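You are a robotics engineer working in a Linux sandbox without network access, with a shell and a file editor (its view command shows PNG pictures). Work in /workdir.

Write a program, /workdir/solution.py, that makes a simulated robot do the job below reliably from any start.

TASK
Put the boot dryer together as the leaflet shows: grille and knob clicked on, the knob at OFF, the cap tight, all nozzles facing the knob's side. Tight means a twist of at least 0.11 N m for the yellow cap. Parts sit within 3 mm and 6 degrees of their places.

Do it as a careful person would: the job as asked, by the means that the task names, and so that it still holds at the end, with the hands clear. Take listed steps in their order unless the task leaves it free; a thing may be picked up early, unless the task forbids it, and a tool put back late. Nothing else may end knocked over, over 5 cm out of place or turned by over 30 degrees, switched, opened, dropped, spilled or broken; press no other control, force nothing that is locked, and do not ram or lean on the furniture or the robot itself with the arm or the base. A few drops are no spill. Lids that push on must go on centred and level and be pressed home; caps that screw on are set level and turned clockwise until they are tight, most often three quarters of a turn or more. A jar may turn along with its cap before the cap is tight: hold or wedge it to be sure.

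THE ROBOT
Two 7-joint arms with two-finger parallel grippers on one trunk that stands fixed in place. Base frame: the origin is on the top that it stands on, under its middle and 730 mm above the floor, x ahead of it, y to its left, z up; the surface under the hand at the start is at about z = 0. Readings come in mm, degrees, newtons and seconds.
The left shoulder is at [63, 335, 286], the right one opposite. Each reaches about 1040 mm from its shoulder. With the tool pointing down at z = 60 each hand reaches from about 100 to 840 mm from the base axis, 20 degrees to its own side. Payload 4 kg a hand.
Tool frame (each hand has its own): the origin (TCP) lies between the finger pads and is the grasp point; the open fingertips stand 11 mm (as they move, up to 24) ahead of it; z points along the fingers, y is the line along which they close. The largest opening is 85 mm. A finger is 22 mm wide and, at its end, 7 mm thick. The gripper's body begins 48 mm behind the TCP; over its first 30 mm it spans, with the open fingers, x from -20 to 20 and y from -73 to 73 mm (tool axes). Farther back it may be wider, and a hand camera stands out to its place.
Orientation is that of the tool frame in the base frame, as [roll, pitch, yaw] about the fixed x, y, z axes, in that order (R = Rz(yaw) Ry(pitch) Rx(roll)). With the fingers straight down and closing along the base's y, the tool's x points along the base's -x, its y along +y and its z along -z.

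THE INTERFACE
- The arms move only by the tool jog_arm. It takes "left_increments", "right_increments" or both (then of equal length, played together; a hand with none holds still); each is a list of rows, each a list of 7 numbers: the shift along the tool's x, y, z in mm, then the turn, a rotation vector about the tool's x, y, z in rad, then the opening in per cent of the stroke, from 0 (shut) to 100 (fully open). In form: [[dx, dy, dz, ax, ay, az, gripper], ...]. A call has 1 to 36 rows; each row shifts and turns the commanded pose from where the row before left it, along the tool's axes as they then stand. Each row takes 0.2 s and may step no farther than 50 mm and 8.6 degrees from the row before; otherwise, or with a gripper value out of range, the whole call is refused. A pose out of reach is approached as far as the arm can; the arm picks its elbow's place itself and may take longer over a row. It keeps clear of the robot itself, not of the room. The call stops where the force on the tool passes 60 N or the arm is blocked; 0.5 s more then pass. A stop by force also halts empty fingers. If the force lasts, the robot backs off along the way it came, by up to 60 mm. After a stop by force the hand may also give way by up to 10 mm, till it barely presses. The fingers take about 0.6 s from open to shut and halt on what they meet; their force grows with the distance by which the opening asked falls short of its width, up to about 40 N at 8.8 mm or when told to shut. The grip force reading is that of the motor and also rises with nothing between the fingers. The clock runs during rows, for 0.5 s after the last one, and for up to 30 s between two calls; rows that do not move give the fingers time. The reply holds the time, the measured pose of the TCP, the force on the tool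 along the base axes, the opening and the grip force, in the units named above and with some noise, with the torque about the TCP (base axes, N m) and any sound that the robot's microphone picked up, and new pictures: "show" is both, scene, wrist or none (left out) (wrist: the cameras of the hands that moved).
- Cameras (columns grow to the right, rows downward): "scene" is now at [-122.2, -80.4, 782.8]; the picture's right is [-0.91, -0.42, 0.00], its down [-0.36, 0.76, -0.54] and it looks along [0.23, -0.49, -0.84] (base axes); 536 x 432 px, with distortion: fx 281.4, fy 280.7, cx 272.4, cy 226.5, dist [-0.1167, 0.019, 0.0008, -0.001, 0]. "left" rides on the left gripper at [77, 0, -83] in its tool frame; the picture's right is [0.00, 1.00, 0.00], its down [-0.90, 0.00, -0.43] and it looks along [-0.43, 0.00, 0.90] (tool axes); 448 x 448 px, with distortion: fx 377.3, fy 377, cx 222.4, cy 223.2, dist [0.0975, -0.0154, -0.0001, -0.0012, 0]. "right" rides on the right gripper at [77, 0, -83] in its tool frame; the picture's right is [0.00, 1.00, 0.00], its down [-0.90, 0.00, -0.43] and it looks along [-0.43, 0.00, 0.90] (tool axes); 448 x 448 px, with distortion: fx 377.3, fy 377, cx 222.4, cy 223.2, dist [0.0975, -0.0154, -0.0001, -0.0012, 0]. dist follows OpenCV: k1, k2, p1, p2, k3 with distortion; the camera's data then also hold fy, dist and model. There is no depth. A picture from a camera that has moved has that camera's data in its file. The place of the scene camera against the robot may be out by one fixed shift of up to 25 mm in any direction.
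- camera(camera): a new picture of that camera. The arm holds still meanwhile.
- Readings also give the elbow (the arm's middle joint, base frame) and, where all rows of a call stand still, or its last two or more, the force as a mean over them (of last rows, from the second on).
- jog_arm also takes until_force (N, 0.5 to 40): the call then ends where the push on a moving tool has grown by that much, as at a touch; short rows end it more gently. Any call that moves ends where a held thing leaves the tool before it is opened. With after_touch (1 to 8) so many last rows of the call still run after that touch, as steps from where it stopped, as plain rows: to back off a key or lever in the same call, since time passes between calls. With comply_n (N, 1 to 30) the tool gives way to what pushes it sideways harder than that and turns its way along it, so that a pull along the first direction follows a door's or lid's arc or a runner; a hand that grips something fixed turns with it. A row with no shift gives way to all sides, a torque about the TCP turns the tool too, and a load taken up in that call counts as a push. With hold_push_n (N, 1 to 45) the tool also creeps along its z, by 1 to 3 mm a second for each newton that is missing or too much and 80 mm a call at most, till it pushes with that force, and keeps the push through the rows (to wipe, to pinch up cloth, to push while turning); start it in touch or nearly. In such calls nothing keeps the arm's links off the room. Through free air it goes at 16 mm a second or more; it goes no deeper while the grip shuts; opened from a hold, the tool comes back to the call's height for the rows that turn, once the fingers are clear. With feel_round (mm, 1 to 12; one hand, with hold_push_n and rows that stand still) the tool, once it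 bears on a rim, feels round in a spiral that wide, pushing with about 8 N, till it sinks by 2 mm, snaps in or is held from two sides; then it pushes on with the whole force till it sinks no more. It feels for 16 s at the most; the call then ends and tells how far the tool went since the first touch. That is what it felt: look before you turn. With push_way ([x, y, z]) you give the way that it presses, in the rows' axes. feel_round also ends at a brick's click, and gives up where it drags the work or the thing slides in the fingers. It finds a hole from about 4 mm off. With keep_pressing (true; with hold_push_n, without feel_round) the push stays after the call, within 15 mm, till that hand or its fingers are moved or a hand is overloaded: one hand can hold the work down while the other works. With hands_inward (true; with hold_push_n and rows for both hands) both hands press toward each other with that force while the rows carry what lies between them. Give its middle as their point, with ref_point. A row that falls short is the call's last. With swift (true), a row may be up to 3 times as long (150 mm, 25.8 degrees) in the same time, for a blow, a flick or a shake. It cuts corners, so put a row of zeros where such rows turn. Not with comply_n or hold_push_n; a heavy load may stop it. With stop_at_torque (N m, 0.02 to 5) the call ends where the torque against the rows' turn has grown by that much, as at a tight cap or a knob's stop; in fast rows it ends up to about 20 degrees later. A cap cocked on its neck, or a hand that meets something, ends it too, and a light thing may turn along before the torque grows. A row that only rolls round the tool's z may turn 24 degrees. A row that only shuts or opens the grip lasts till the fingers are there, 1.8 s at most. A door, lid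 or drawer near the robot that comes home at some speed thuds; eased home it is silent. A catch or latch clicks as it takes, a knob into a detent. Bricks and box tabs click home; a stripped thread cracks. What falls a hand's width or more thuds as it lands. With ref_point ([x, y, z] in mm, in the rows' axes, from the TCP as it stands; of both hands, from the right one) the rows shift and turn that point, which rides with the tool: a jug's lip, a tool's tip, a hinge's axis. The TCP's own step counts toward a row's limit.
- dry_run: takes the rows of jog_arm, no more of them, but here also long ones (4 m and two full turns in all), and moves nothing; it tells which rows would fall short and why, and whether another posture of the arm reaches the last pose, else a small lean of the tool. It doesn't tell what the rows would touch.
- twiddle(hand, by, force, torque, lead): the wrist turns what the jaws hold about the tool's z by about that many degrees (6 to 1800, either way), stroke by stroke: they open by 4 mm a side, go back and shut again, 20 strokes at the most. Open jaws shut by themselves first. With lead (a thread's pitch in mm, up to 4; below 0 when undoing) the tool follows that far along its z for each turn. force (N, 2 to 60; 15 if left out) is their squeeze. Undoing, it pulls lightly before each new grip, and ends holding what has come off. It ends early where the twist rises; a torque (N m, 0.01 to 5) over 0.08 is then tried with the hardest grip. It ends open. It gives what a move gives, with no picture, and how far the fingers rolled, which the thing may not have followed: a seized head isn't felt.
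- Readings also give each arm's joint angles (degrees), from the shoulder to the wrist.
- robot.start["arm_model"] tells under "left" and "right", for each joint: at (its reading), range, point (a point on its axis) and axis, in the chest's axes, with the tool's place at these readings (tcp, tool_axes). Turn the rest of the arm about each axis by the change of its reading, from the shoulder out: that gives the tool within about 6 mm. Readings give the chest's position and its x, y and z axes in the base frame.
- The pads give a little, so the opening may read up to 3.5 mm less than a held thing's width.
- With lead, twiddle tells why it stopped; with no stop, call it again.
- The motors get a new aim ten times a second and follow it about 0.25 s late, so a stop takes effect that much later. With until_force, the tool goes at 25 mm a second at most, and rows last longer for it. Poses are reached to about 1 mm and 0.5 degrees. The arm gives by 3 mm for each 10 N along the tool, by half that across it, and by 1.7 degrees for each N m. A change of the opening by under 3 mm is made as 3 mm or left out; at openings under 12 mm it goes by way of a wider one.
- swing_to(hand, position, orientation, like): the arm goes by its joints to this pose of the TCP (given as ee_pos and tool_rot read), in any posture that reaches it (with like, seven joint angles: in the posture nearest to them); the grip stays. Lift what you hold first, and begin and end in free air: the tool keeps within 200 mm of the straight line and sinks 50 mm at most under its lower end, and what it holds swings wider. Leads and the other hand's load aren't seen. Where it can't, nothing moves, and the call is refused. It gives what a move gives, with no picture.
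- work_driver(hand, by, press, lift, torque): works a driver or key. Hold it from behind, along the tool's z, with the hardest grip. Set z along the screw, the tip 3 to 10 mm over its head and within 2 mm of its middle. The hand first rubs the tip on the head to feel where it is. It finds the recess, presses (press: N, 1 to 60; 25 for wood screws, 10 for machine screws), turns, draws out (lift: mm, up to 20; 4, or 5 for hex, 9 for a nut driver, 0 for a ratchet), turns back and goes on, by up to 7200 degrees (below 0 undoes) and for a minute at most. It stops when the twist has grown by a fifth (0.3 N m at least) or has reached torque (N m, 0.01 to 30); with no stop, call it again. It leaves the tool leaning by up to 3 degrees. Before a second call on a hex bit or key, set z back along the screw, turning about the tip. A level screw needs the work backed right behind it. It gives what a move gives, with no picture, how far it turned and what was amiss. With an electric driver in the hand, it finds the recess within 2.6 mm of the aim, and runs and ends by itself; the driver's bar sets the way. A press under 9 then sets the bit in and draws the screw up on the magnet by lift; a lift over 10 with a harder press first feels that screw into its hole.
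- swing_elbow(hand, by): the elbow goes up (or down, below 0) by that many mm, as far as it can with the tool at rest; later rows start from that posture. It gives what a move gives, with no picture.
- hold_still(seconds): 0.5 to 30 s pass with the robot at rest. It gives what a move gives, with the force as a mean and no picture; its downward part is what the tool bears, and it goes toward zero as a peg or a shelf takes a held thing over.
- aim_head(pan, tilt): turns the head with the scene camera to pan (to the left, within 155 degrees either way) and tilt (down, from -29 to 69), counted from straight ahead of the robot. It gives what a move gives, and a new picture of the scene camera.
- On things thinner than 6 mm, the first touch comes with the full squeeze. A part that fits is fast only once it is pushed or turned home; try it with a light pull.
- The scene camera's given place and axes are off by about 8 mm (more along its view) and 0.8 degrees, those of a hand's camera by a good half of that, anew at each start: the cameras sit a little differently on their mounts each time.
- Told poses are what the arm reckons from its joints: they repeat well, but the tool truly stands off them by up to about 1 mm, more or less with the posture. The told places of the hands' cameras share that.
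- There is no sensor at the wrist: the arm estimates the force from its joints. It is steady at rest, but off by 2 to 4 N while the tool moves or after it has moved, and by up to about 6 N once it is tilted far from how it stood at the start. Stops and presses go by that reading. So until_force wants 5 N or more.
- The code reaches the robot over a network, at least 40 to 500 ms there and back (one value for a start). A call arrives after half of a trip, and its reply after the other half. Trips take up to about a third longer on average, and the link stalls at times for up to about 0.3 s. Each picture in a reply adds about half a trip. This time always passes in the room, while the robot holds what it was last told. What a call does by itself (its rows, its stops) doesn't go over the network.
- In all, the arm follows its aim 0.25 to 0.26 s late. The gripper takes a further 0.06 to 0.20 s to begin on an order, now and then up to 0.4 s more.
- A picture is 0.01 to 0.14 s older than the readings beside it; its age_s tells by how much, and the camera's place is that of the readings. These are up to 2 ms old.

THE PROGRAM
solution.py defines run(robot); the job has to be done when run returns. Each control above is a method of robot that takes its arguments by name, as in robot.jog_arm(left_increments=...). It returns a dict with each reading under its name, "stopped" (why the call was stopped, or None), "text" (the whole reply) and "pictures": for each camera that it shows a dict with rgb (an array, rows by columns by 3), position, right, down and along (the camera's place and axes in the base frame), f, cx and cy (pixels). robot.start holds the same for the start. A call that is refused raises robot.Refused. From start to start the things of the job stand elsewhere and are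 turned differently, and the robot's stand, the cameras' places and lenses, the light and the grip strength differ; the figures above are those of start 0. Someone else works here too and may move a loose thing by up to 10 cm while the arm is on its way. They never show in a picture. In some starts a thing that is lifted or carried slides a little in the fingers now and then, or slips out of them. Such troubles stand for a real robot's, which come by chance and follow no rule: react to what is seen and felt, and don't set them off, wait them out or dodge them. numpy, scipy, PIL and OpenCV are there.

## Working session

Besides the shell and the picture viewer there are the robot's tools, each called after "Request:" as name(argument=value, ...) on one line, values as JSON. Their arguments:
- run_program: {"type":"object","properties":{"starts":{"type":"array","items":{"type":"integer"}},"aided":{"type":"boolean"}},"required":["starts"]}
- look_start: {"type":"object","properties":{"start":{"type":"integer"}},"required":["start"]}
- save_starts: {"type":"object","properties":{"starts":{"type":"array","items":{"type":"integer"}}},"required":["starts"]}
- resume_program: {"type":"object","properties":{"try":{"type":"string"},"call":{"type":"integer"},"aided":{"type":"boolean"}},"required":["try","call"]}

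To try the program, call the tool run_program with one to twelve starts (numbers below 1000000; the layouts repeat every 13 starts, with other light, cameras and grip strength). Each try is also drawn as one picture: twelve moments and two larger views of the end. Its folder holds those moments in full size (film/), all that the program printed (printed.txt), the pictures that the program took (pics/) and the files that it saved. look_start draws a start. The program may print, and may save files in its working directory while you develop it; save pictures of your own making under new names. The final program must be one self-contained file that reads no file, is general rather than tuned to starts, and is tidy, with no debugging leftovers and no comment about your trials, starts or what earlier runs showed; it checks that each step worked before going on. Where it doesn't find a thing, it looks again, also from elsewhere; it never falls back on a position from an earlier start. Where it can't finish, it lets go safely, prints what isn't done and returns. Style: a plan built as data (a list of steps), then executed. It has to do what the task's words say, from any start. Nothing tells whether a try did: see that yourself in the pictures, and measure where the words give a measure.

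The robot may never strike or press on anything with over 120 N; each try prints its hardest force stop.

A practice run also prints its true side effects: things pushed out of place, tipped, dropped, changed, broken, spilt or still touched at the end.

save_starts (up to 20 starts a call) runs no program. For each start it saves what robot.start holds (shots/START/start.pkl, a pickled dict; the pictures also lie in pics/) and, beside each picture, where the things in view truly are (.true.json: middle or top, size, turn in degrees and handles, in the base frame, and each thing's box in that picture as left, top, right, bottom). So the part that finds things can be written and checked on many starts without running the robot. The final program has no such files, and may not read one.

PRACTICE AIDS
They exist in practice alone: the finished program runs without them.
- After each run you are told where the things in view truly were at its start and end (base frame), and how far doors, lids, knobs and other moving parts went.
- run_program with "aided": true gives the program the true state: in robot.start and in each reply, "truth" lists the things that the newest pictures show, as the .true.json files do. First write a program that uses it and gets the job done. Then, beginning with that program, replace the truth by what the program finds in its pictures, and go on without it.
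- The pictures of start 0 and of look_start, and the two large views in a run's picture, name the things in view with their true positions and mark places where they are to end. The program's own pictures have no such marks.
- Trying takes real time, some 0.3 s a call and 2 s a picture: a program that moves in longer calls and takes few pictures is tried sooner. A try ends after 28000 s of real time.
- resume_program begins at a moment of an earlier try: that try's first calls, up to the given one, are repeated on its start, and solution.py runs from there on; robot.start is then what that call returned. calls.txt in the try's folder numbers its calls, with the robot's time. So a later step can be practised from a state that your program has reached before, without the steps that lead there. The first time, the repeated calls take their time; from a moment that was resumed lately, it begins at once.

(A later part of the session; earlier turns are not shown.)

View /workdir/tmp/m.png

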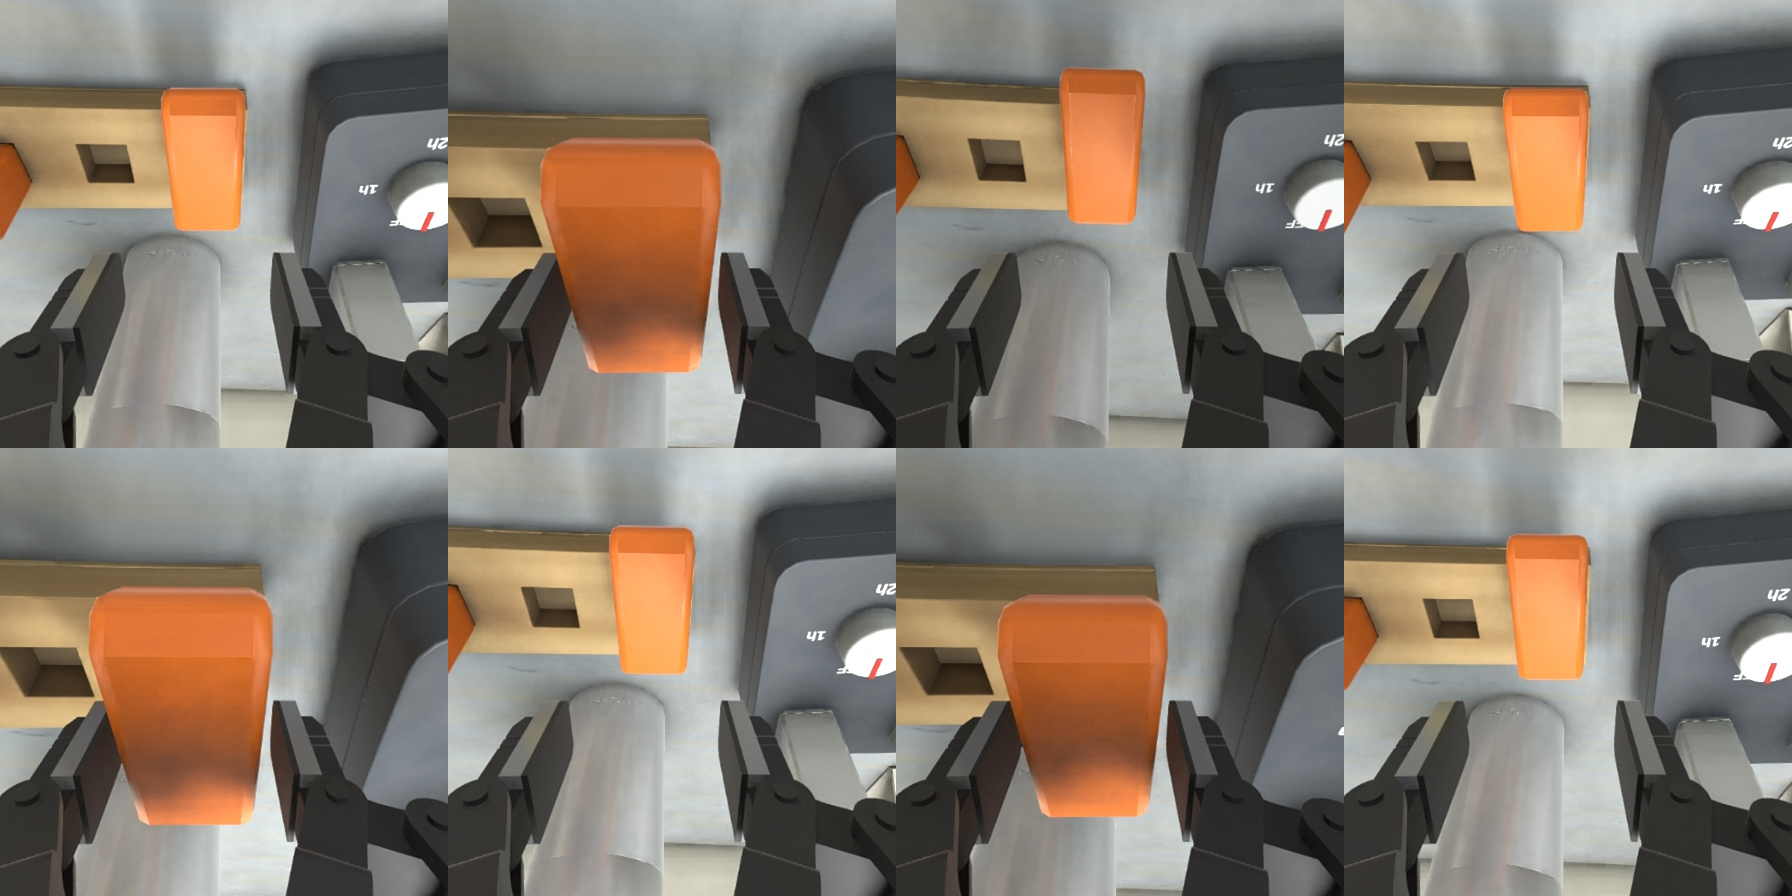

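```bash
cd /workdir && cat src/80_job* | head -420
```

```text
# ---------------------------------------------------------------- doing the job

ATTEMPTS, BUMPS = 10, 3
TOUCH, GENTLE, FIRM = 6, 10, 30
CAP_TORQUE, CAP_PITCH, CAP_TURN = 0.24, 3, 660
SURVEY_HEIGHT, LOAD_HANG = 345, 70
FIRST_SURVEY, SECOND_SURVEY = (280, -20, 0), (270, 0, 70)


class Setback(Exception):
    """A move went wrong in a way that another attempt can mend."""


class Astray(Setback):
    """A setback that may mean that the housing has been moved."""


class Stuck(Exception):
    """The job can't go on."""


class Job:
    """Carries out the steps of the plan. An action is repeated if it returns False or meets a setback."""

    def __init__(self, robot):
        self.robot = robot
        self.hand = Hand(robot, "right")
        self.arm = self.hand.arm
        self.scene = Scene(self.arm)
        self.planner = Planner(self.arm, self.scene)
        self.load = None
        self.last_seen = None
        self.overview = []
        self.undone = []
        self.bumps = 0

    # ---- moving

    def move(self, poses, **options):
        """Jogs through poses. With options a stop is expected and returned; otherwise it is a setback."""
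        stopped = self.hand.jog(poses, **options)
        self.check_load(stopped)
        if stopped and not options:
            self.bumped(stopped)
        return stopped

    def bumped(self, stopped):
        """A setback for an unexpected stop; the job ends if they keep coming."""
        self.bumps += 1
        raise Astray(stopped) if self.bumps < BUMPS else Stuck("the hand keeps meeting something")

    def check_load(self, stopped=None):
        """A setback if the held part is no longer between the fingers."""
        if self.load and ("left the tool" in (stopped or "") or self.hand.width < self.load.width - 6):
            kind, self.last_seen = self.load.kind, (self.hand.pose @ inv(self.load.pose))[:3, 3]
            self.load = None
            raise Setback(f"the {kind.name} slipped out of the fingers")

    def go(self, pose, step=25, **options):
        return self.move(between(self.hand.pose, pose, step, 6), **options)

    def settle(self, pose):
        """Goes to a pose close by and trims off what the arm falls short."""
        for _ in range(3):
            if within(self.hand.pose, pose, 0.4, 0.3):
                return
            self.move(between(self.hand.pose, pose, 10, 4) + [pose])
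        if gap(self.hand.pose, pose)[0] > 2:
            raise Astray("the arm fell short of a pose")

    def travel(self, goal, onward=()):
        """Goes to a pose on a clear path, in a posture from which the onward poses are in reach."""
        onward = respaced([goal, *onward], 20, 6) if len(onward) else []
        for unwound in (False, True):
            path, angles = self.planner.route(self.hand, goal, self.load)
            fine = path and self.arm.follow(angles, onward) is not None
            if path and unwound or fine and abs(angles[2]) < (25 if onward and not self.load else 65):
                return self.move(path)
            if not unwound:
                self.unwind(goal)
        raise Astray("no clear path was found")

    def unwind(self, goal):
        """Rises high over everything and swings into a plain posture, turned toward the goal."""
        tops = [apply(pose, shape.corners)[:, 2].max() for shape, pose in self.scene.things()]
        height = max(tops + [260]) + 80 + (LOAD_HANG if self.load else 0)

        def overhead(tool):
            away = tool[:2, 3] - self.arm.shoulder[:2]
            bearing = np.clip(np.arctan2(away[1], away[0]), -1.1, 0.6)
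            place = self.arm.shoulder[:2] + 340 * np.array([np.cos(bearing), np.sin(bearing)])
            return pointing_down((*place, height), np.clip(np.degrees(np.arctan2(tool[1, 0], tool[0, 0])), -130, 110))

        if self.hand.pose[2, 3] < height - 10:
            path, _ = self.planner.route(self.hand, overhead(self.hand.pose), self.load)
            self.move(path or between(self.hand.pose, lifted(self.hand.pose, height), 25, 6))
        self.swing(overhead(goal))

    def swing(self, pose):
        """Goes to a pose in free air by the joints, which also sets the elbow upright."""
        angles = self.arm.posture(pose)
        if angles is None:
            raise Setback("the arm has no plain posture there")
        try:
            stopped = self.hand.swing(pose, angles)
        except self.robot.Refused as refusal:
            print("The arm would not swing:", refusal)
            return
        self.check_load(stopped)
        if stopped:
            self.bumped(stopped)

    def look(self):
        view = self.hand.look()
        self.check_load()
        return view

    # ---- looking

    def survey(self, x, tilt, offset):
        """Pictures of the whole work area from above."""
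        views = []
        for y in np.linspace(WORK_AREA[1][0] + 120, WORK_AREA[1][1] - 100, 6) + offset:
            tool = pointing_down((x, y, SURVEY_HEIGHT + (LOAD_HANG if self.load else 0)), 0, tilt)
            if self.planner.strain(tool) < np.inf:
                self.travel(tool)
                views.append(self.look())
                if self.load:
                    views[-1].cover(self.load.kind.solids, self.hand.pose @ inv(self.load.pose))
        return views

    def look_around(self, point, count=3):
        views = []
        for tool in self.planner.viewpoints(point, count):
            self.travel(tool)
            views.append(self.look())
        return views

    def make_room(self):
        """Parks the left hand and turns the right hand's camera outward."""
        left = Hand(self.robot, "left")
        left.go(lifted(left.pose, 380))
        left.go(frame(left.pose[:3, :3], (470, 300, 380)))
        self.go(lifted(self.hand.pose, SURVEY_HEIGHT))
        self.swing(pointing_down((280, WORK_AREA[1][0] + 120, SURVEY_HEIGHT), 0, -20))

    def spot_housing(self):
        """Rises and looks for the housing from above, a second time if need be; returns the pictures."""
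        if self.hand.pose[2, 3] < SURVEY_HEIGHT - 20:
            self.go(lifted(self.hand.pose, min(SURVEY_HEIGHT, self.planner.ceiling(self.hand.pose))))
        views = []
        for stance, step in ((FIRST_SURVEY, 15), (SECOND_SURVEY, 10)):
            views += self.survey(*stance)
            if self.scene.find_housing(views, step):
                return views
        raise Stuck("the housing is not in sight")

    def find_housing(self):
        """Finds the housing, and measures against it how the camera truly sits on the hand."""
        self.scene.housing, self.hand.mount = None, np.eye(4)
        self.overview = self.spot_housing()
        views = self.overview + self.look_around(apply(self.scene.housing, DECK * Z), 4)
        self.scene.housing, self.hand.mount, share = calibrate(views, self.scene.housing)
        return share > 0.62

    def find_parts(self):
        """Lists the parts that stand on the table, looking a second time if any is missing."""
        for kind in STOCK:
            self.scene.find(kind, self.overview, grid(*WORK_AREA, 5))
        if any(map(self.scene.missing, STOCK)):
            self.overview += self.survey(*SECOND_SURVEY)
            self.take_stock(self.overview, grid(*WORK_AREA, 5))
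        self.scene.note_surroundings(self.overview)
        self.overview = []

    def take_stock(self, views, spots):
        """Brings the list of loose parts up to date with new pictures."""
        self.scene.review(views)
        for lie, least in (("standing", GOOD), ("fallen", FOUND), ("standing", FOUND)):
            for kind in filter(self.scene.missing, STOCK):
                self.scene.find(kind, views, spots, lie, least)

    def search(self, kind):
        """Looks for a part that has gone from its place: first close by, then everywhere."""
        def close_by(step, reach):
            spots = grid(*WORK_AREA, step)
            return spots[norm(spots[:, :2] - self.last_seen[:2], axis=1) < reach]

        if not self.load:
            self.hand.grip(85)
        views = []
        if self.last_seen is not None:
            views = self.look_around(np.r_[self.last_seen[:2], 30])
            self.take_stock(views, close_by(5, 190))
            if self.scene.missing(kind):
                self.scene.find(kind, views, close_by(10, 150), "leaning", FOUND_LEANING)
        for stance in (FIRST_SURVEY, SECOND_SURVEY):
            if self.scene.missing(kind):
                views += self.survey(*stance)
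                self.take_stock(views, grid(*WORK_AREA, 5))
        if not any(part.kind is kind for part in self.scene.loose):
            raise Stuck(f"no {kind.name} was found")

    def track_housing(self, view, seat):
        """Refines the housing's pose near a seat; returns how it has moved."""
        before = self.scene.housing
        held = [(self.load.kind.rough, view.tool @ inv(self.load.pose))] if self.load else []
        if not self.scene.follow_housing([view], seat[:3, 3], held):
            raise Astray("the housing was not where it had been seen")
        return self.scene.housing @ inv(before)

    def track_load(self, view):
        """Measures how the part sits in the fingers."""
        self.load.pose = inv(held_pose(self.load.kind, view.tool @ inv(self.load.pose), view)) @ view.tool

    # ---- picking and placing

    def confirm(self, part, grasp, distance, degrees):
        """Looks at a part that is about to be gripped; a setback unless it is about where it was thought to be."""
        before, self.last_seen = part.pose, part.centre
        if not self.scene.locate(part, [self.look()]):
            self.scene.loose.remove(part)
            self.planner.failed_grips.append(before @ grasp.pose)
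            raise Setback(f"the {part.kind.name} was not where it had been seen")
        if not within(before, part.pose, distance, degrees):
            raise Setback(f"the {part.kind.name} had shifted")

    def pick(self, part, grasp):
        """Takes a loose part, after checking from close by where it is."""
        self.hand.opening = grasp.opening
        tool = part.pose @ grasp.pose
        self.travel(backed(tool, HOVER), [tool, raised(tool, HOVER)])
        self.confirm(part, grasp, 8, 12)
        tool = part.pose @ grasp.pose
        try:
            self.go(backed(tool, 50))
            if not self.go(tool, 5, until_force=TOUCH + 2):
                self.settle(tool)
            self.confirm(part, grasp, 4, 8)
            self.scene.loose.remove(part)
            reached = gap(self.hand.pose, tool)[0] <= 4
            if reached:
                self.hand.grip(0)
            if not reached or abs(self.hand.width - grasp.width) > 5:
                self.planner.failed_grips.append(tool)
                raise Setback(f"the fingers did not get hold of the {part.kind.name}")
        except Setback:
            self.withdraw(grasp.opening)
            raise
        self.load = Grasp(part.kind, squared(inv(part.pose) @ self.hand.pose, grasp.pose), grasp.width)
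        self.scene.note_taken(part)
        start = self.hand.pose
        self.move(between(start, raised(start, 24), 6, 6) + between(raised(start, 24), raised(start, NEAR), 12, 6))

    def withdraw(self, opening):
        """Opens the fingers and backs them off."""
        self.load = None
        self.hand.grip(opening)
        start = self.hand.pose
        self.move(between(start, backed(start, 30), 10, 6) + between(backed(start, 30), backed(start, HOVER), 25, 6))

    def loosen(self):
        """Frees the fingers if they are still shut on a fitted part."""
        if not self.load and self.hand.opening < self.hand.width - 5:
            self.hand.grip(self.hand.width + 12)

    def line_up(self, seat):
        """Brings the held part just over a seat, steering by the pictures; returns the seat's pose."""
        place, height = seat.pose, NEAR
        for _ in range(8):
            obstacles = self.scene.things() + self.scene.fixtures
            here = Seat(place, seat.depth, seat.drop)
            if self.planner.effort(self.load, here, obstacles) == np.inf or height == NEAR:
                turned = self.planner.best_turning(self.load, here, obstacles)[1]
                if turned is None:
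                    return None
                self.load, height = turned, NEAR
            tool = raised(place, seat.depth + height) @ self.load.pose
            if not within(self.hand.pose, tool, NEAR + 5, 10):
                self.travel(tool, [place @ self.load.pose])
            self.settle(tool)
            view = self.look()
            self.track_load(view)
            if seat.on_housing:
                place = self.track_support(view, self.track_housing(view, place) @ place)
            distance, swing = gap(tool, raised(place, seat.depth + height) @ self.load.pose)
            if height < NEAR and distance < 2.5 and swing < 2.5:
                break
            height = 8 if distance < 8 and swing < 8 else NEAR - 1
        self.settle(raised(place, seat.depth + 6) @ self.load.pose)
        return place

    def track_support(self, view, place):
        """Corrects a seat for how the duct beneath it stands."""
        if place[2, 3] < DECK + SPIGOT:
            return place
        duct = raised(place, -DUCT_RISE)
        obstacles = [(self.load.kind.rough, view.tool @ inv(self.load.pose))] + [
            (shape, pose) for shape, pose in self.scene.things() if gap(pose, duct)[0] > 10]
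        pose = fit(DUCT.shape, duct, [view], (1.5, 1.5, 0, 0, 0, 1), obstacles=obstacles)
        return raised(pose, DUCT_RISE) if belief(DUCT, pose, [view], obstacles) > SURE else place

    def press(self, force, feel=0, path=None):
        """Pushes straight down: on the spot, feeling round for the way in, or along a path."""
        options = {"feel_round": feel} if feel else {}
        down = -Z @ self.hand.pose[:3, :3]
        self.move(path or [self.hand.pose] * 6, hold_push_n=force, push_way=down.tolist(), **options)

    def sink(self, seat, place):
        """Lowers the held part till it bears, feeling round if that is on a rim; tells whether it is in."""
        def down():
            return (self.hand.pose @ inv(self.load.pose))[2, 3] - place[2, 3] <= seat.drop + 1

        if not self.go(raised(place, -8) @ self.load.pose, 2, until_force=TOUCH):
            return False
        if not down():
            self.press(GENTLE, 3)
        if not down():
            self.track_load(self.look())
        return down()

    def put(self, seat, clips=False):
        """Sets the held part into a seat, clicks it on if it clips, and lets go; False if it is still held."""
        for _ in range(3):
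            place = self.line_up(seat)
            if place is None:
                return False
            if self.sink(seat, place):
                break
            self.go(raised(self.hand.pose, seat.depth + 10), 8)
        else:
            print(f"The {self.load.kind.name} would not go in.")
            return False
        for feel in (0, 3, 0):
            if clips and not self.hand.clicked:
                self.press(FIRM, feel)
        self.last_seen = place[:3, 3]
        self.withdraw(self.load.opening)
        return True

    def set_aside(self, seat=None):
        """Sets the held part down, to be gripped anew."""
        kind = self.load.kind
        obstacles = self.scene.things() + self.scene.fixtures
        for seats in ([seat] if seat else [], self.planner.stands(kind), *self.planner.beds(kind)):
            costs = [self.planner.best_turning(self.load, option, obstacles)[0] for option in seats]
            if min(costs, default=np.inf) < np.inf and self.put(seats[np.argmin(costs)]):
                return
        self.lay_down()

    def lay_down(self):
        """Sets the held part on a free spot, however it hangs in the fingers."""
        spots = self.planner.free_spots(self.load.kind)
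        if not spots:
            raise Stuck(f"there is no place to set the {self.load.kind.name} down")
        self.travel(pointing_down((*spots[0][:2], 130)))
        self.let_go()

    def let_go(self):
        """Lowers the held part straight down till it bears, and opens the fingers."""
        self.go(raised(self.hand.pose, 5 - self.hand.pose[2, 3]), 3, until_force=TOUCH)
        self.last_seen = self.hand.pose[:3, 3]
        self.withdraw(self.load.opening + 10)

    def drag(self, part, tool, way):
        """Slides a part along the table, with the shut fingers pressing on its top."""
        self.hand.grip(0)
        self.travel(raised(tool, 40), [tool, shift(*way) @ tool])
        self.scene.loose.remove(part)
        self.last_seen = part.centre + way
        if self.go(raised(tool, -10), 2, until_force=TOUCH):
            self.press(TOUCH, path=between(self.hand.pose, shift(*way) @ self.hand.pose, 5, 6))
        self.go(raised(self.hand.pose, 80))

    def fetch(self, kind, goal):
        """Takes a part of the kind, with a grip that suits the goal or else a place on the way."""
        if self.scene.missing(kind):
            self.search(kind)
        parts = sorted((part for part in self.scene.loose if part.kind is kind),
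                       key=lambda part: (part.standing, gap(part.pose, goal.pose)[0]))
        for part in parts:
            choice = self.planner.plan_grip(part, goal)
            if choice:
                self.pick(part, choice[0])
                return choice[1]
        for part in parts:
            choice = self.planner.drag(part, goal)
            if choice:
                self.drag(part, *choice)
                raise Setback(f"the {kind.name} had to be slid to where it can be gripped")
        raise Stuck(f"the {kind.name} lies where it can't be gripped")

    def inspect(self, part):
        """The pose in which a fitted part shows, or None; if that isn't its place, it is looked at from all sides."""
        pose = self.scene.inspect(part, [self.look()])
        if not self.scene.in_place(part, pose):
            pose = self.scene.inspect(part, self.look_around(apply(self.scene.housing, part.centre)))
        return pose

    def seat_for(self, step):
        return Seat(self.scene.housing @ shift(*step.place), step.depth, step.drop, True)

    # ---- the steps

    def insert(self, step):
        """Puts a part in its place and sees that it is there."""
        part = Part(step.kind, shift(*step.place))
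        if not any(within(part.pose, other.pose, 1, 1) for other in self.scene.fitted):
            goal = self.seat_for(step)
            seat = goal if self.load else self.fetch(step.kind, goal)
            self.hand.clicked = False
            if seat is not goal or not self.put(goal, step.clips):
                self.set_aside(None if seat is goal else seat)
                return False
            self.scene.fitted.append(part)
        if step.clips and self.hand.clicked:
            return True
        pose = self.inspect(self.scene.fitted[-1])
        if self.scene.in_place(part, pose):
```

```bash
cd /workdir && cat src/60_scene*; cat dev/lib.py
```

```text
# ---------------------------------------------------------------- what is known of the table

WORK_AREA = (60, 460), (-1060, 60)
BEHIND = Shape([np.array([(x, y, z) for y in (-1300, 400) for x, z in ((70, 0), (-70, 280), (-600, 280), (-600, 0))])],
               spacing=400)
COLUMN = Shape([round_post((0, 60), (330, 60))], spacing=100)


@dataclass(eq=False)
class Part:
    """One piece of the kit, and its pose."""
    kind: Kind
    pose: np.ndarray

    @property
    def centre(self):
        return apply(self.pose, self.kind.shape.centre)

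    @property
    def standing(self):
        """Upright on the table or in a holder."""
        return angle(self.pose[:3, 2], Z) < 4 and abs(self.pose[2, 3] - self.kind.upright[2, 3]) < 3


class Scene:
    """The housing, the parts fitted to it (in its frame), the loose parts and what stands around."""

    def __init__(self, arm):
        self.housing = None
        self.fitted, self.loose = [], []
        self.holders, self.emptied = [], []
        self.fixtures = [(BEHIND, np.eye(4)), (COLUMN, shift(*arm.shoulder[:2], 0))]
        self.clutter = cKDTree(np.empty((0, 2)))
        self.extent = WORK_AREA

    def things(self, without=None):
        """Shapes and poses of everything known on the table."""
        if self.housing is None:
            return []
        return ([(HOUSING.rough, self.housing)] + [(HOLDER, pose) for pose in self.holders]
                + [(part.kind.rough, self.housing @ part.pose) for part in self.fitted if part is not without]
                + [(part.kind.rough, part.pose) for part in self.loose if part is not without])

    def missing(self, kind):
        return STOCK[kind] - sum(part.kind is kind for part in self.fitted + self.loose)

    def note_taken(self, part):
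        """Remembers the holder, if any, that a part has just been taken from."""
        if part.kind.spigot and part.standing:
            self.emptied = [pose for pose in self.emptied if gap(pose, part.pose)[0] > 30] + [part.pose]

    def vacant_holders(self):
        return [pose for pose in self.emptied if all(norm(part.centre[:2] - pose[:2, 3]) > 45 for part in self.loose)]

    def surfaces(self, spots):
        """The spots, lifted onto the housing or a holder where they lie over one."""
        spots = spots.copy()
        for shape, pose in [(HOLDER, pose) for pose in self.holders] + [(HOUSING.rough, self.housing)]:
            over = shape.distance(apply(inv(pose), spots * (1, 1, 0) + 10 * Z)) < 0
            spots[over, 2] = IN_HOLDER + SPIGOT if shape is HOLDER else DECK
        return spots

    def find_housing(self, views, step):
        """Searches the pictures for the housing, on a grid of this step; tells whether it was found.

        Fitted parts hide what tells its ends apart, so a housing seen before is taken not to be turned round.
        """
        guesses = likely_poses(HOUSING, placements(HOUSING, [np.eye(4)], grid(*WORK_AREA, step)), views, 10, 8)
        guesses = [guess @ spin for guess in guesses for spin in spins(2)]
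        best, found = 0.36, None
        if self.housing is not None:
            best, guesses = SURE, [guess for guess in guesses + [self.housing] if gap(guess, self.housing)[1] < 90]
        for guess in guesses:
            pose = fit(HOUSING.shape, guess, views, (15, 15, 10, 0, 0, 6), reaches=(10, 8, 6, 4, 3))
            fitted = [(part.kind.rough, pose @ part.pose) for part in self.fitted]
            share, count = support(HOUSING.shape, pose, views, fitted)
            if share > best and count > 100:
                best, found = share, raised(pose, -pose[2, 3])
        if found is not None:
            self.housing = found
        return found is not None

    def follow_housing(self, views, point, held=()):
        """Refines the housing's pose near a point; tells whether the pictures bear it out."""
        obstacles = self.things()[1:] + list(held)
        pose = fit(HOUSING.shape, self.housing, views, (2, 2, 0.2, 0, 0, 0.7), shift(*point), WIDE, obstacles)
        share, count = support(HOUSING.shape, pose, views, obstacles)
        if count > 30 and share < SURE:
            return False
        self.housing = pose
        return True

    def inspect(self, part, views):
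        """The pose in which the pictures show a fitted part, or None."""
        self.follow_housing(views, apply(self.housing, part.pose[:3, 3]))
        sunk = max(0, DECK + 4 - part.pose[2, 3] - part.kind.height)
        obstacles = [(HOUSING.rough, raised(self.housing, -sunk))] + self.things(part)[1:]
        pose = fit(part.kind.shape, self.housing @ part.pose, views, SEATED, obstacles=obstacles)
        return pose if belief(part.kind, pose, views, obstacles) > SURE else None

    def in_place(self, part, pose):
        return pose is not None and within(pose, self.housing @ part.pose, 3.5, 6)

    def judge(self, kind, guess, views, slack, without=None, reaches=CLOSE):
        """Fits a part from a first guess; returns the belief in it and its pose."""
        obstacles = self.things(without)
        if kind.spigot and Part(kind, guess).standing:
            obstacles.append((HOLDER, guess))
        pose = fit(kind.shape, guess, views, slack, None, reaches, obstacles)
        if kind.symmetry == ROUND:
            pose = pose @ turn(Z, -np.degrees(rotation_vector(inv(guess) @ pose)[2]))
        return belief(kind, pose, views, obstacles), pose

    def refine(self, kind, guess, views, slack, without=None):
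        """Like judge, but where the fit is poor, places close by are tried, and then a lean."""
        score, pose = self.judge(kind, guess, views, slack, without, WIDE)
        if score < GOOD:
            spot = apply(guess, kind.shape.centre) * (1, 1, 0)
            nearby = placements(kind, [shift(*-spot) @ guess], spot + grid((-24, 24), (-24, 24), 3))
            others = [self.judge(kind, other, views, slack, without)
                      for other in likely_poses(kind, nearby, views, 2.5, 16)]
            score, pose = max(others + [(score, pose)], key=lambda entry: entry[0] + 0.08 * (entry[1] is pose))
        if score < GOOD and len(views) > 1:
            leaning = self.judge(kind, pose, views, LOOSELY, without, WIDE)[1]
            leaning_score, leaning = self.judge(kind, leaning, views, ANY_WAY, without)
            if leaning_score > max(score + 0.15, FOUND_LEANING):
                return leaning_score, leaning
        return score, pose

    def locate(self, part, views):
        """Refines a loose part's pose from close by; tells whether it is still there."""
        kind = part.kind
        score, pose = self.refine(kind, part.pose, views, ON_SURFACE if part.standing else SETTLED, part)
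        if score < SURE:
            return False
        pose = min((pose @ spin for spin in kind.alike), key=lambda pose: gap(pose, part.pose)[1])
        part.pose = oriented(kind, pose, views)
        return True

    def guesses(self, kind, views, spots, lie):
        """First guesses at a part that is "standing", has "fallen" on a face or is "leaning" on something."""
        if lie == "leaning":
            spots = np.unique(np.vstack([spots, self.surfaces(spots)]), axis=0)
        elif lie == "fallen" or not kind.spigot:
            spots = self.surfaces(spots)
        for shape, pose in self.things():
            spots = spots[(shape.distance(apply(inv(pose), spots + 12 * Z)) > 6) | (shape is HOLDER)]
        spots = spots[near_colour(kind.colour, spots + 15 * Z * (lie == "leaning"), views)]
        tolerance, count = {"standing": (4, 6), "fallen": (4, 18), "leaning": (6, 34)}[lie]
        poses = placements(kind, kind.rests[lie], spots)
        return likely_poses(kind, poses, views, tolerance, count + 6 * self.missing(kind))

    def find(self, kind, views, spots, lie="standing", least=FOUND):
        """Adds the missing parts of a kind that the pictures show.

        Among foreign things, whose edges can look like a part, only a good match counts.
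        """
        found = []
        for pose in self.guesses(kind, views, spots, lie):
            if lie == "leaning":
                pose = self.judge(kind, pose, views, LOOSELY, reaches=WIDE)[1]
            score, pose = self.judge(kind, pose, views, ON_SURFACE)
            if lie != "standing":
                free_score, free_pose = self.judge(kind, pose, views, ANY_WAY)
                score, pose = (free_score, free_pose) if free_score > score + 0.06 else (score, pose)
            if support(kind.shape, pose, views, self.things())[1] > 0.7 * kind.shape.radius:
                found.append((score, pose))
        for score, pose in sorted(found, key=lambda entry: -entry[0]):
            core = apply(pose, kind.core)
            if score > SURE and self.missing(kind) > 0 and all(
                    other.kind.rough.distance(apply(inv(other.pose), core)).min() > 2 for other in self.loose):
                if score < GOOD:
                    score, pose = self.refine(kind, pose, views, ON_SURFACE)
                if score > (GOOD if self.clutter.query(core[:, :2])[0].min() < 25 else least):
                    self.add(Part(kind, pose), views)

    def add(self, part, views):
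        part.pose = oriented(part.kind, part.pose, views)
        if part.kind.spigot and part.standing:
            self.holders = [pose for pose in self.holders if gap(pose, part.pose)[0] > 30] + [part.pose]
        self.loose.append(part)

    def review(self, views):
        """Forgets the loose parts that the pictures show to be gone, and follows those that were only knocked."""
        for part in list(self.loose):
            if (support(part.kind.shape, part.pose, views, self.things(part))[1] > 25
                    and self.judge(part.kind, part.pose, views, ON_SURFACE, part)[0] < SURE):
                self.loose.remove(part)
                score, pose = self.refine(part.kind, part.pose, views, ON_SURFACE)
                if score > GOOD:
                    self.add(Part(part.kind, pose), views)

    def note_surroundings(self, views):
        """Marks the coloured things that are not of the kit, and the stretch of table that the kit takes."""
        places = np.array([part.centre for part in self.loose] + [self.housing[:3, 3]])
        self.extent = tuple(zip(places.min(0), places.max(0)))[:2]
        spots = grid((WORK_AREA[0][0], self.extent[0][1]), (-1060, 200), 10) + 40 * Z
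        seen, coloured = np.zeros((2, len(spots)))
        for view in views:
            beyond = spots + (spots - view.eye) * 40 / (view.eye[2] - 40)
            clear = view.clear(beyond, self.things()) & (np.abs(spots[:, 1] - view.eye[1]) < 200)
            seen += clear
            coloured += clear & view.coloured(spots, "strong")[1]
        spots = spots[(seen > 0) & (coloured == seen)]
        for shape, pose in self.things():
            spots = spots[shape.distance(apply(inv(pose), spots - 30 * Z)) > 20]
        self.clutter = cKDTree(spots[:, :2])

    def open_ground(self, point):
        """Whether a point is by the kit's stretch of table and clear of foreign things."""
        low, high = np.transpose(self.extent)
        return np.all((low - 40 < point[:2]) & (point[:2] < high + 20)) and self.clutter.query(point[:2])[0] > 60

    def crowding(self, points):
        """A cost for reaching low over foreign things, whose height isn't known."""
        low = points[points[:, 2] < 220]
        over = np.isfinite(self.clutter.query(low[:, :2], distance_upper_bound=15)[0])
        return np.sum(1 - low[over, 2] / 220) / 4

import glob,pickle,sys,os
_src=''.join(open(f).read() for f in sorted(glob.glob('/workdir/src/*.py')))
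open('/workdir/tmp/_all.py','w').write(_src)
exec(compile(_src,'/workdir/tmp/_all.py','exec'))
np.set_printoptions(precision=2,suppress=True,linewidth=200)
def load(f): return pickle.load(open(f,'rb'))
def tool_of(r,h='right'): return frame(Rotation.from_euler('xyz',r[h+'_tool_rot'],degrees=True).as_matrix(),r[h+'_ee_pos'])
def view_of(r,mount=np.eye(4)): return View(r['pictures']['right'],tool_of(r),r['right_gripper_width'],mount)
def vec(T): return np.r_[T[:3,3],np.degrees(rotation_vector(T))]
def save(f,im): cv2.imwrite(f,np.ascontiguousarray(im[...,::-1]))
def draw(v,items,sc=1,obst=()):
    im=cv2.resize(v.rgb,None,fx=sc,fy=sc,interpolation=cv2.INTER_CUBIC)
    for shape,pose in items:
        pts,_,miss,st=v.match(shape,pose,2,obst)
        for p,m,s in zip(v.project(pts) if len(pts) else [],miss,st):
            q=(p+.5)*sc-.5; cv2.circle(im,(int(round(q[0])),int(round(q[1]))),1,(0,255,0) if abs(m)<1 and s>.5 else (255,0,0),-1)
    return im
def sheet(ims,cols,f='/workdir/tmp/m.png'):
    ims=list(ims)+[np.zeros_like(ims[0])]*(-len(ims)%cols)
    save(f,np.vstack([np.hstack(ims[i:i+cols]) for i in range(0,len(ims),cols)]))
NAMES={'fan housing':HOUSING,'white filter':FILTER,'blue grille':GRILLE,'green scent capsule':CAPSULE,'yellow cap':CAP,'timer knob':KNOB,'air duct':DUCT,'blue shoe nozzle':SHOE,'orange boot nozzle':BOOT}
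def tthings(r):
    t=r.get('truth') or []; return t['things'] if isinstance(t,dict) else t
def tpose(t):
    k=NAMES[t['name']]; c=t['centre']
    return shift(c[0],c[1],t['foot_top_z'][0])@turn(Z,t['yaw']-90)@shift(-22.3*(k is BOOT),0,0)
def surveys():
    for f in sorted(glob.glob('/workdir/runs/01[23]_start*/rec.pkl'),key=lambda f:int(f.split('start')[1].split('/')[0])):
        st,log=load(f); P=[r for n,k,r in log if isinstance(r,dict) and r.get('pictures')]
        seen={(t['name'],*t['centre']):(NAMES[t['name']],tpose(t)) for r in P for t in tthings(r) if t['name'] in NAMES}
        yield int(f.split('start')[1].split('/')[0]),st,[view_of(r) for r in P],list(seen.values())
KN={k.name:k for k in NAMES.values()}
def stream(f):
    out=[]; f=open(f,'rb')
    while f.peek(1): out.append(pickle.load(f))
    return out
class Run:
    def __init__(s,d):
        d=glob.glob('/workdir/runs/'+d)[-1]; s.dir=d
        s.start,s.log=load(d+'/rec.pkl'); s.log=s.log or stream(d+'/log.pkl'); s.states={x['call']:x for x in load(d+'/states.pkl')}; s.arm=Arm(s.start,'right'); s.looks=sorted(s.states)
        s.mount=s.states[s.looks[-1]]['mount']
    def view(s,n): return view_of(s.log[n-1][2],s.mount)
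    def scene(s,n):
        x=s.states[max(c for c in s.looks if c<=n)]; sc=Scene(s.arm); sc.housing=x['housing']; sc.loose=[Part(KN[k],p) for k,p in x['loose']]; sc.fitted=[Part(KN[k],p) for k,p in x['fitted']]
        sc.holders=x['holders']; sc.clutter=cKDTree(x['clutter']); sc.extent=x['extent']; return sc
    def load(s,n):
        x=s.states[n]['load']; return x and Grasp(KN[x[0]],x[1],x[2])
    def show(s,calls,cols=4,sc=1,over=True):
        ims=[]
        for n in calls:
            v=s.view(n); S=s.scene(n); L=s.load(n); items=[]
            if over and S.housing is not None:
                items=[(HOUSING.shape,S.housing)]+[(p.kind.shape,p.pose) for p in S.loose]+[(p.kind.shape,S.housing@p.pose) for p in S.fitted]
                if L: items.append((L.kind.shape,v.tool@inv(L.pose)))
            im=draw(v,items,sc).copy(); cv2.putText(im,'#%d'%n,(5,20),0,.7,(255,0,255),2); ims.append(im)
        sheet(ims,min(cols,len(ims)))
    def hand(s,n):
        class H: pass
        r=s.log[n-1][2]; h=H(); h.pose=tool_of(r); h.angles=np.array(r['right_joint angles'],float); h.width=r['right_gripper_width']; return h
import json
from PIL import Image
_CAM=frame(np.c_[[0,1,0],np.cross(CAMERA_AXIS/norm(CAMERA_AXIS),[0,1,0]),CAMERA_AXIS/norm(CAMERA_AXIS)],CAMERA_PLACE)
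def pic_view(f,width=85,mount=np.eye(4)):
    p=json.load(open(f+'.json')); p['rgb']=np.array(Image.open(f+'.png').convert('RGB'))
    told=frame(Rotation.from_matrix(np.c_[p['right'],p['down'],p['along']]).as_matrix(),p['position'])
    return View(p,told@inv(_CAM),width,mount)
def pics_of(d): return sorted(f[:-4] for f in glob.glob('/workdir/runs/%s/pics/*_right.png'%d))[1:]
def calibrated(d):
    F=pics_of(d); V=[pic_view(f) for f in F[:10]]
    st=load(glob.glob('/workdir/runs/01[23]_start%d/rec.pkl'%(13+int(d.split('start')[1])%13))[0])[0]
    sc=Scene(Arm(st,'right')); sc.find_housing(V[:6],15); m=np.eye(4)
    sc.housing,m,_=calibrate(V,sc.housing)
    return sc,m,V,F
```

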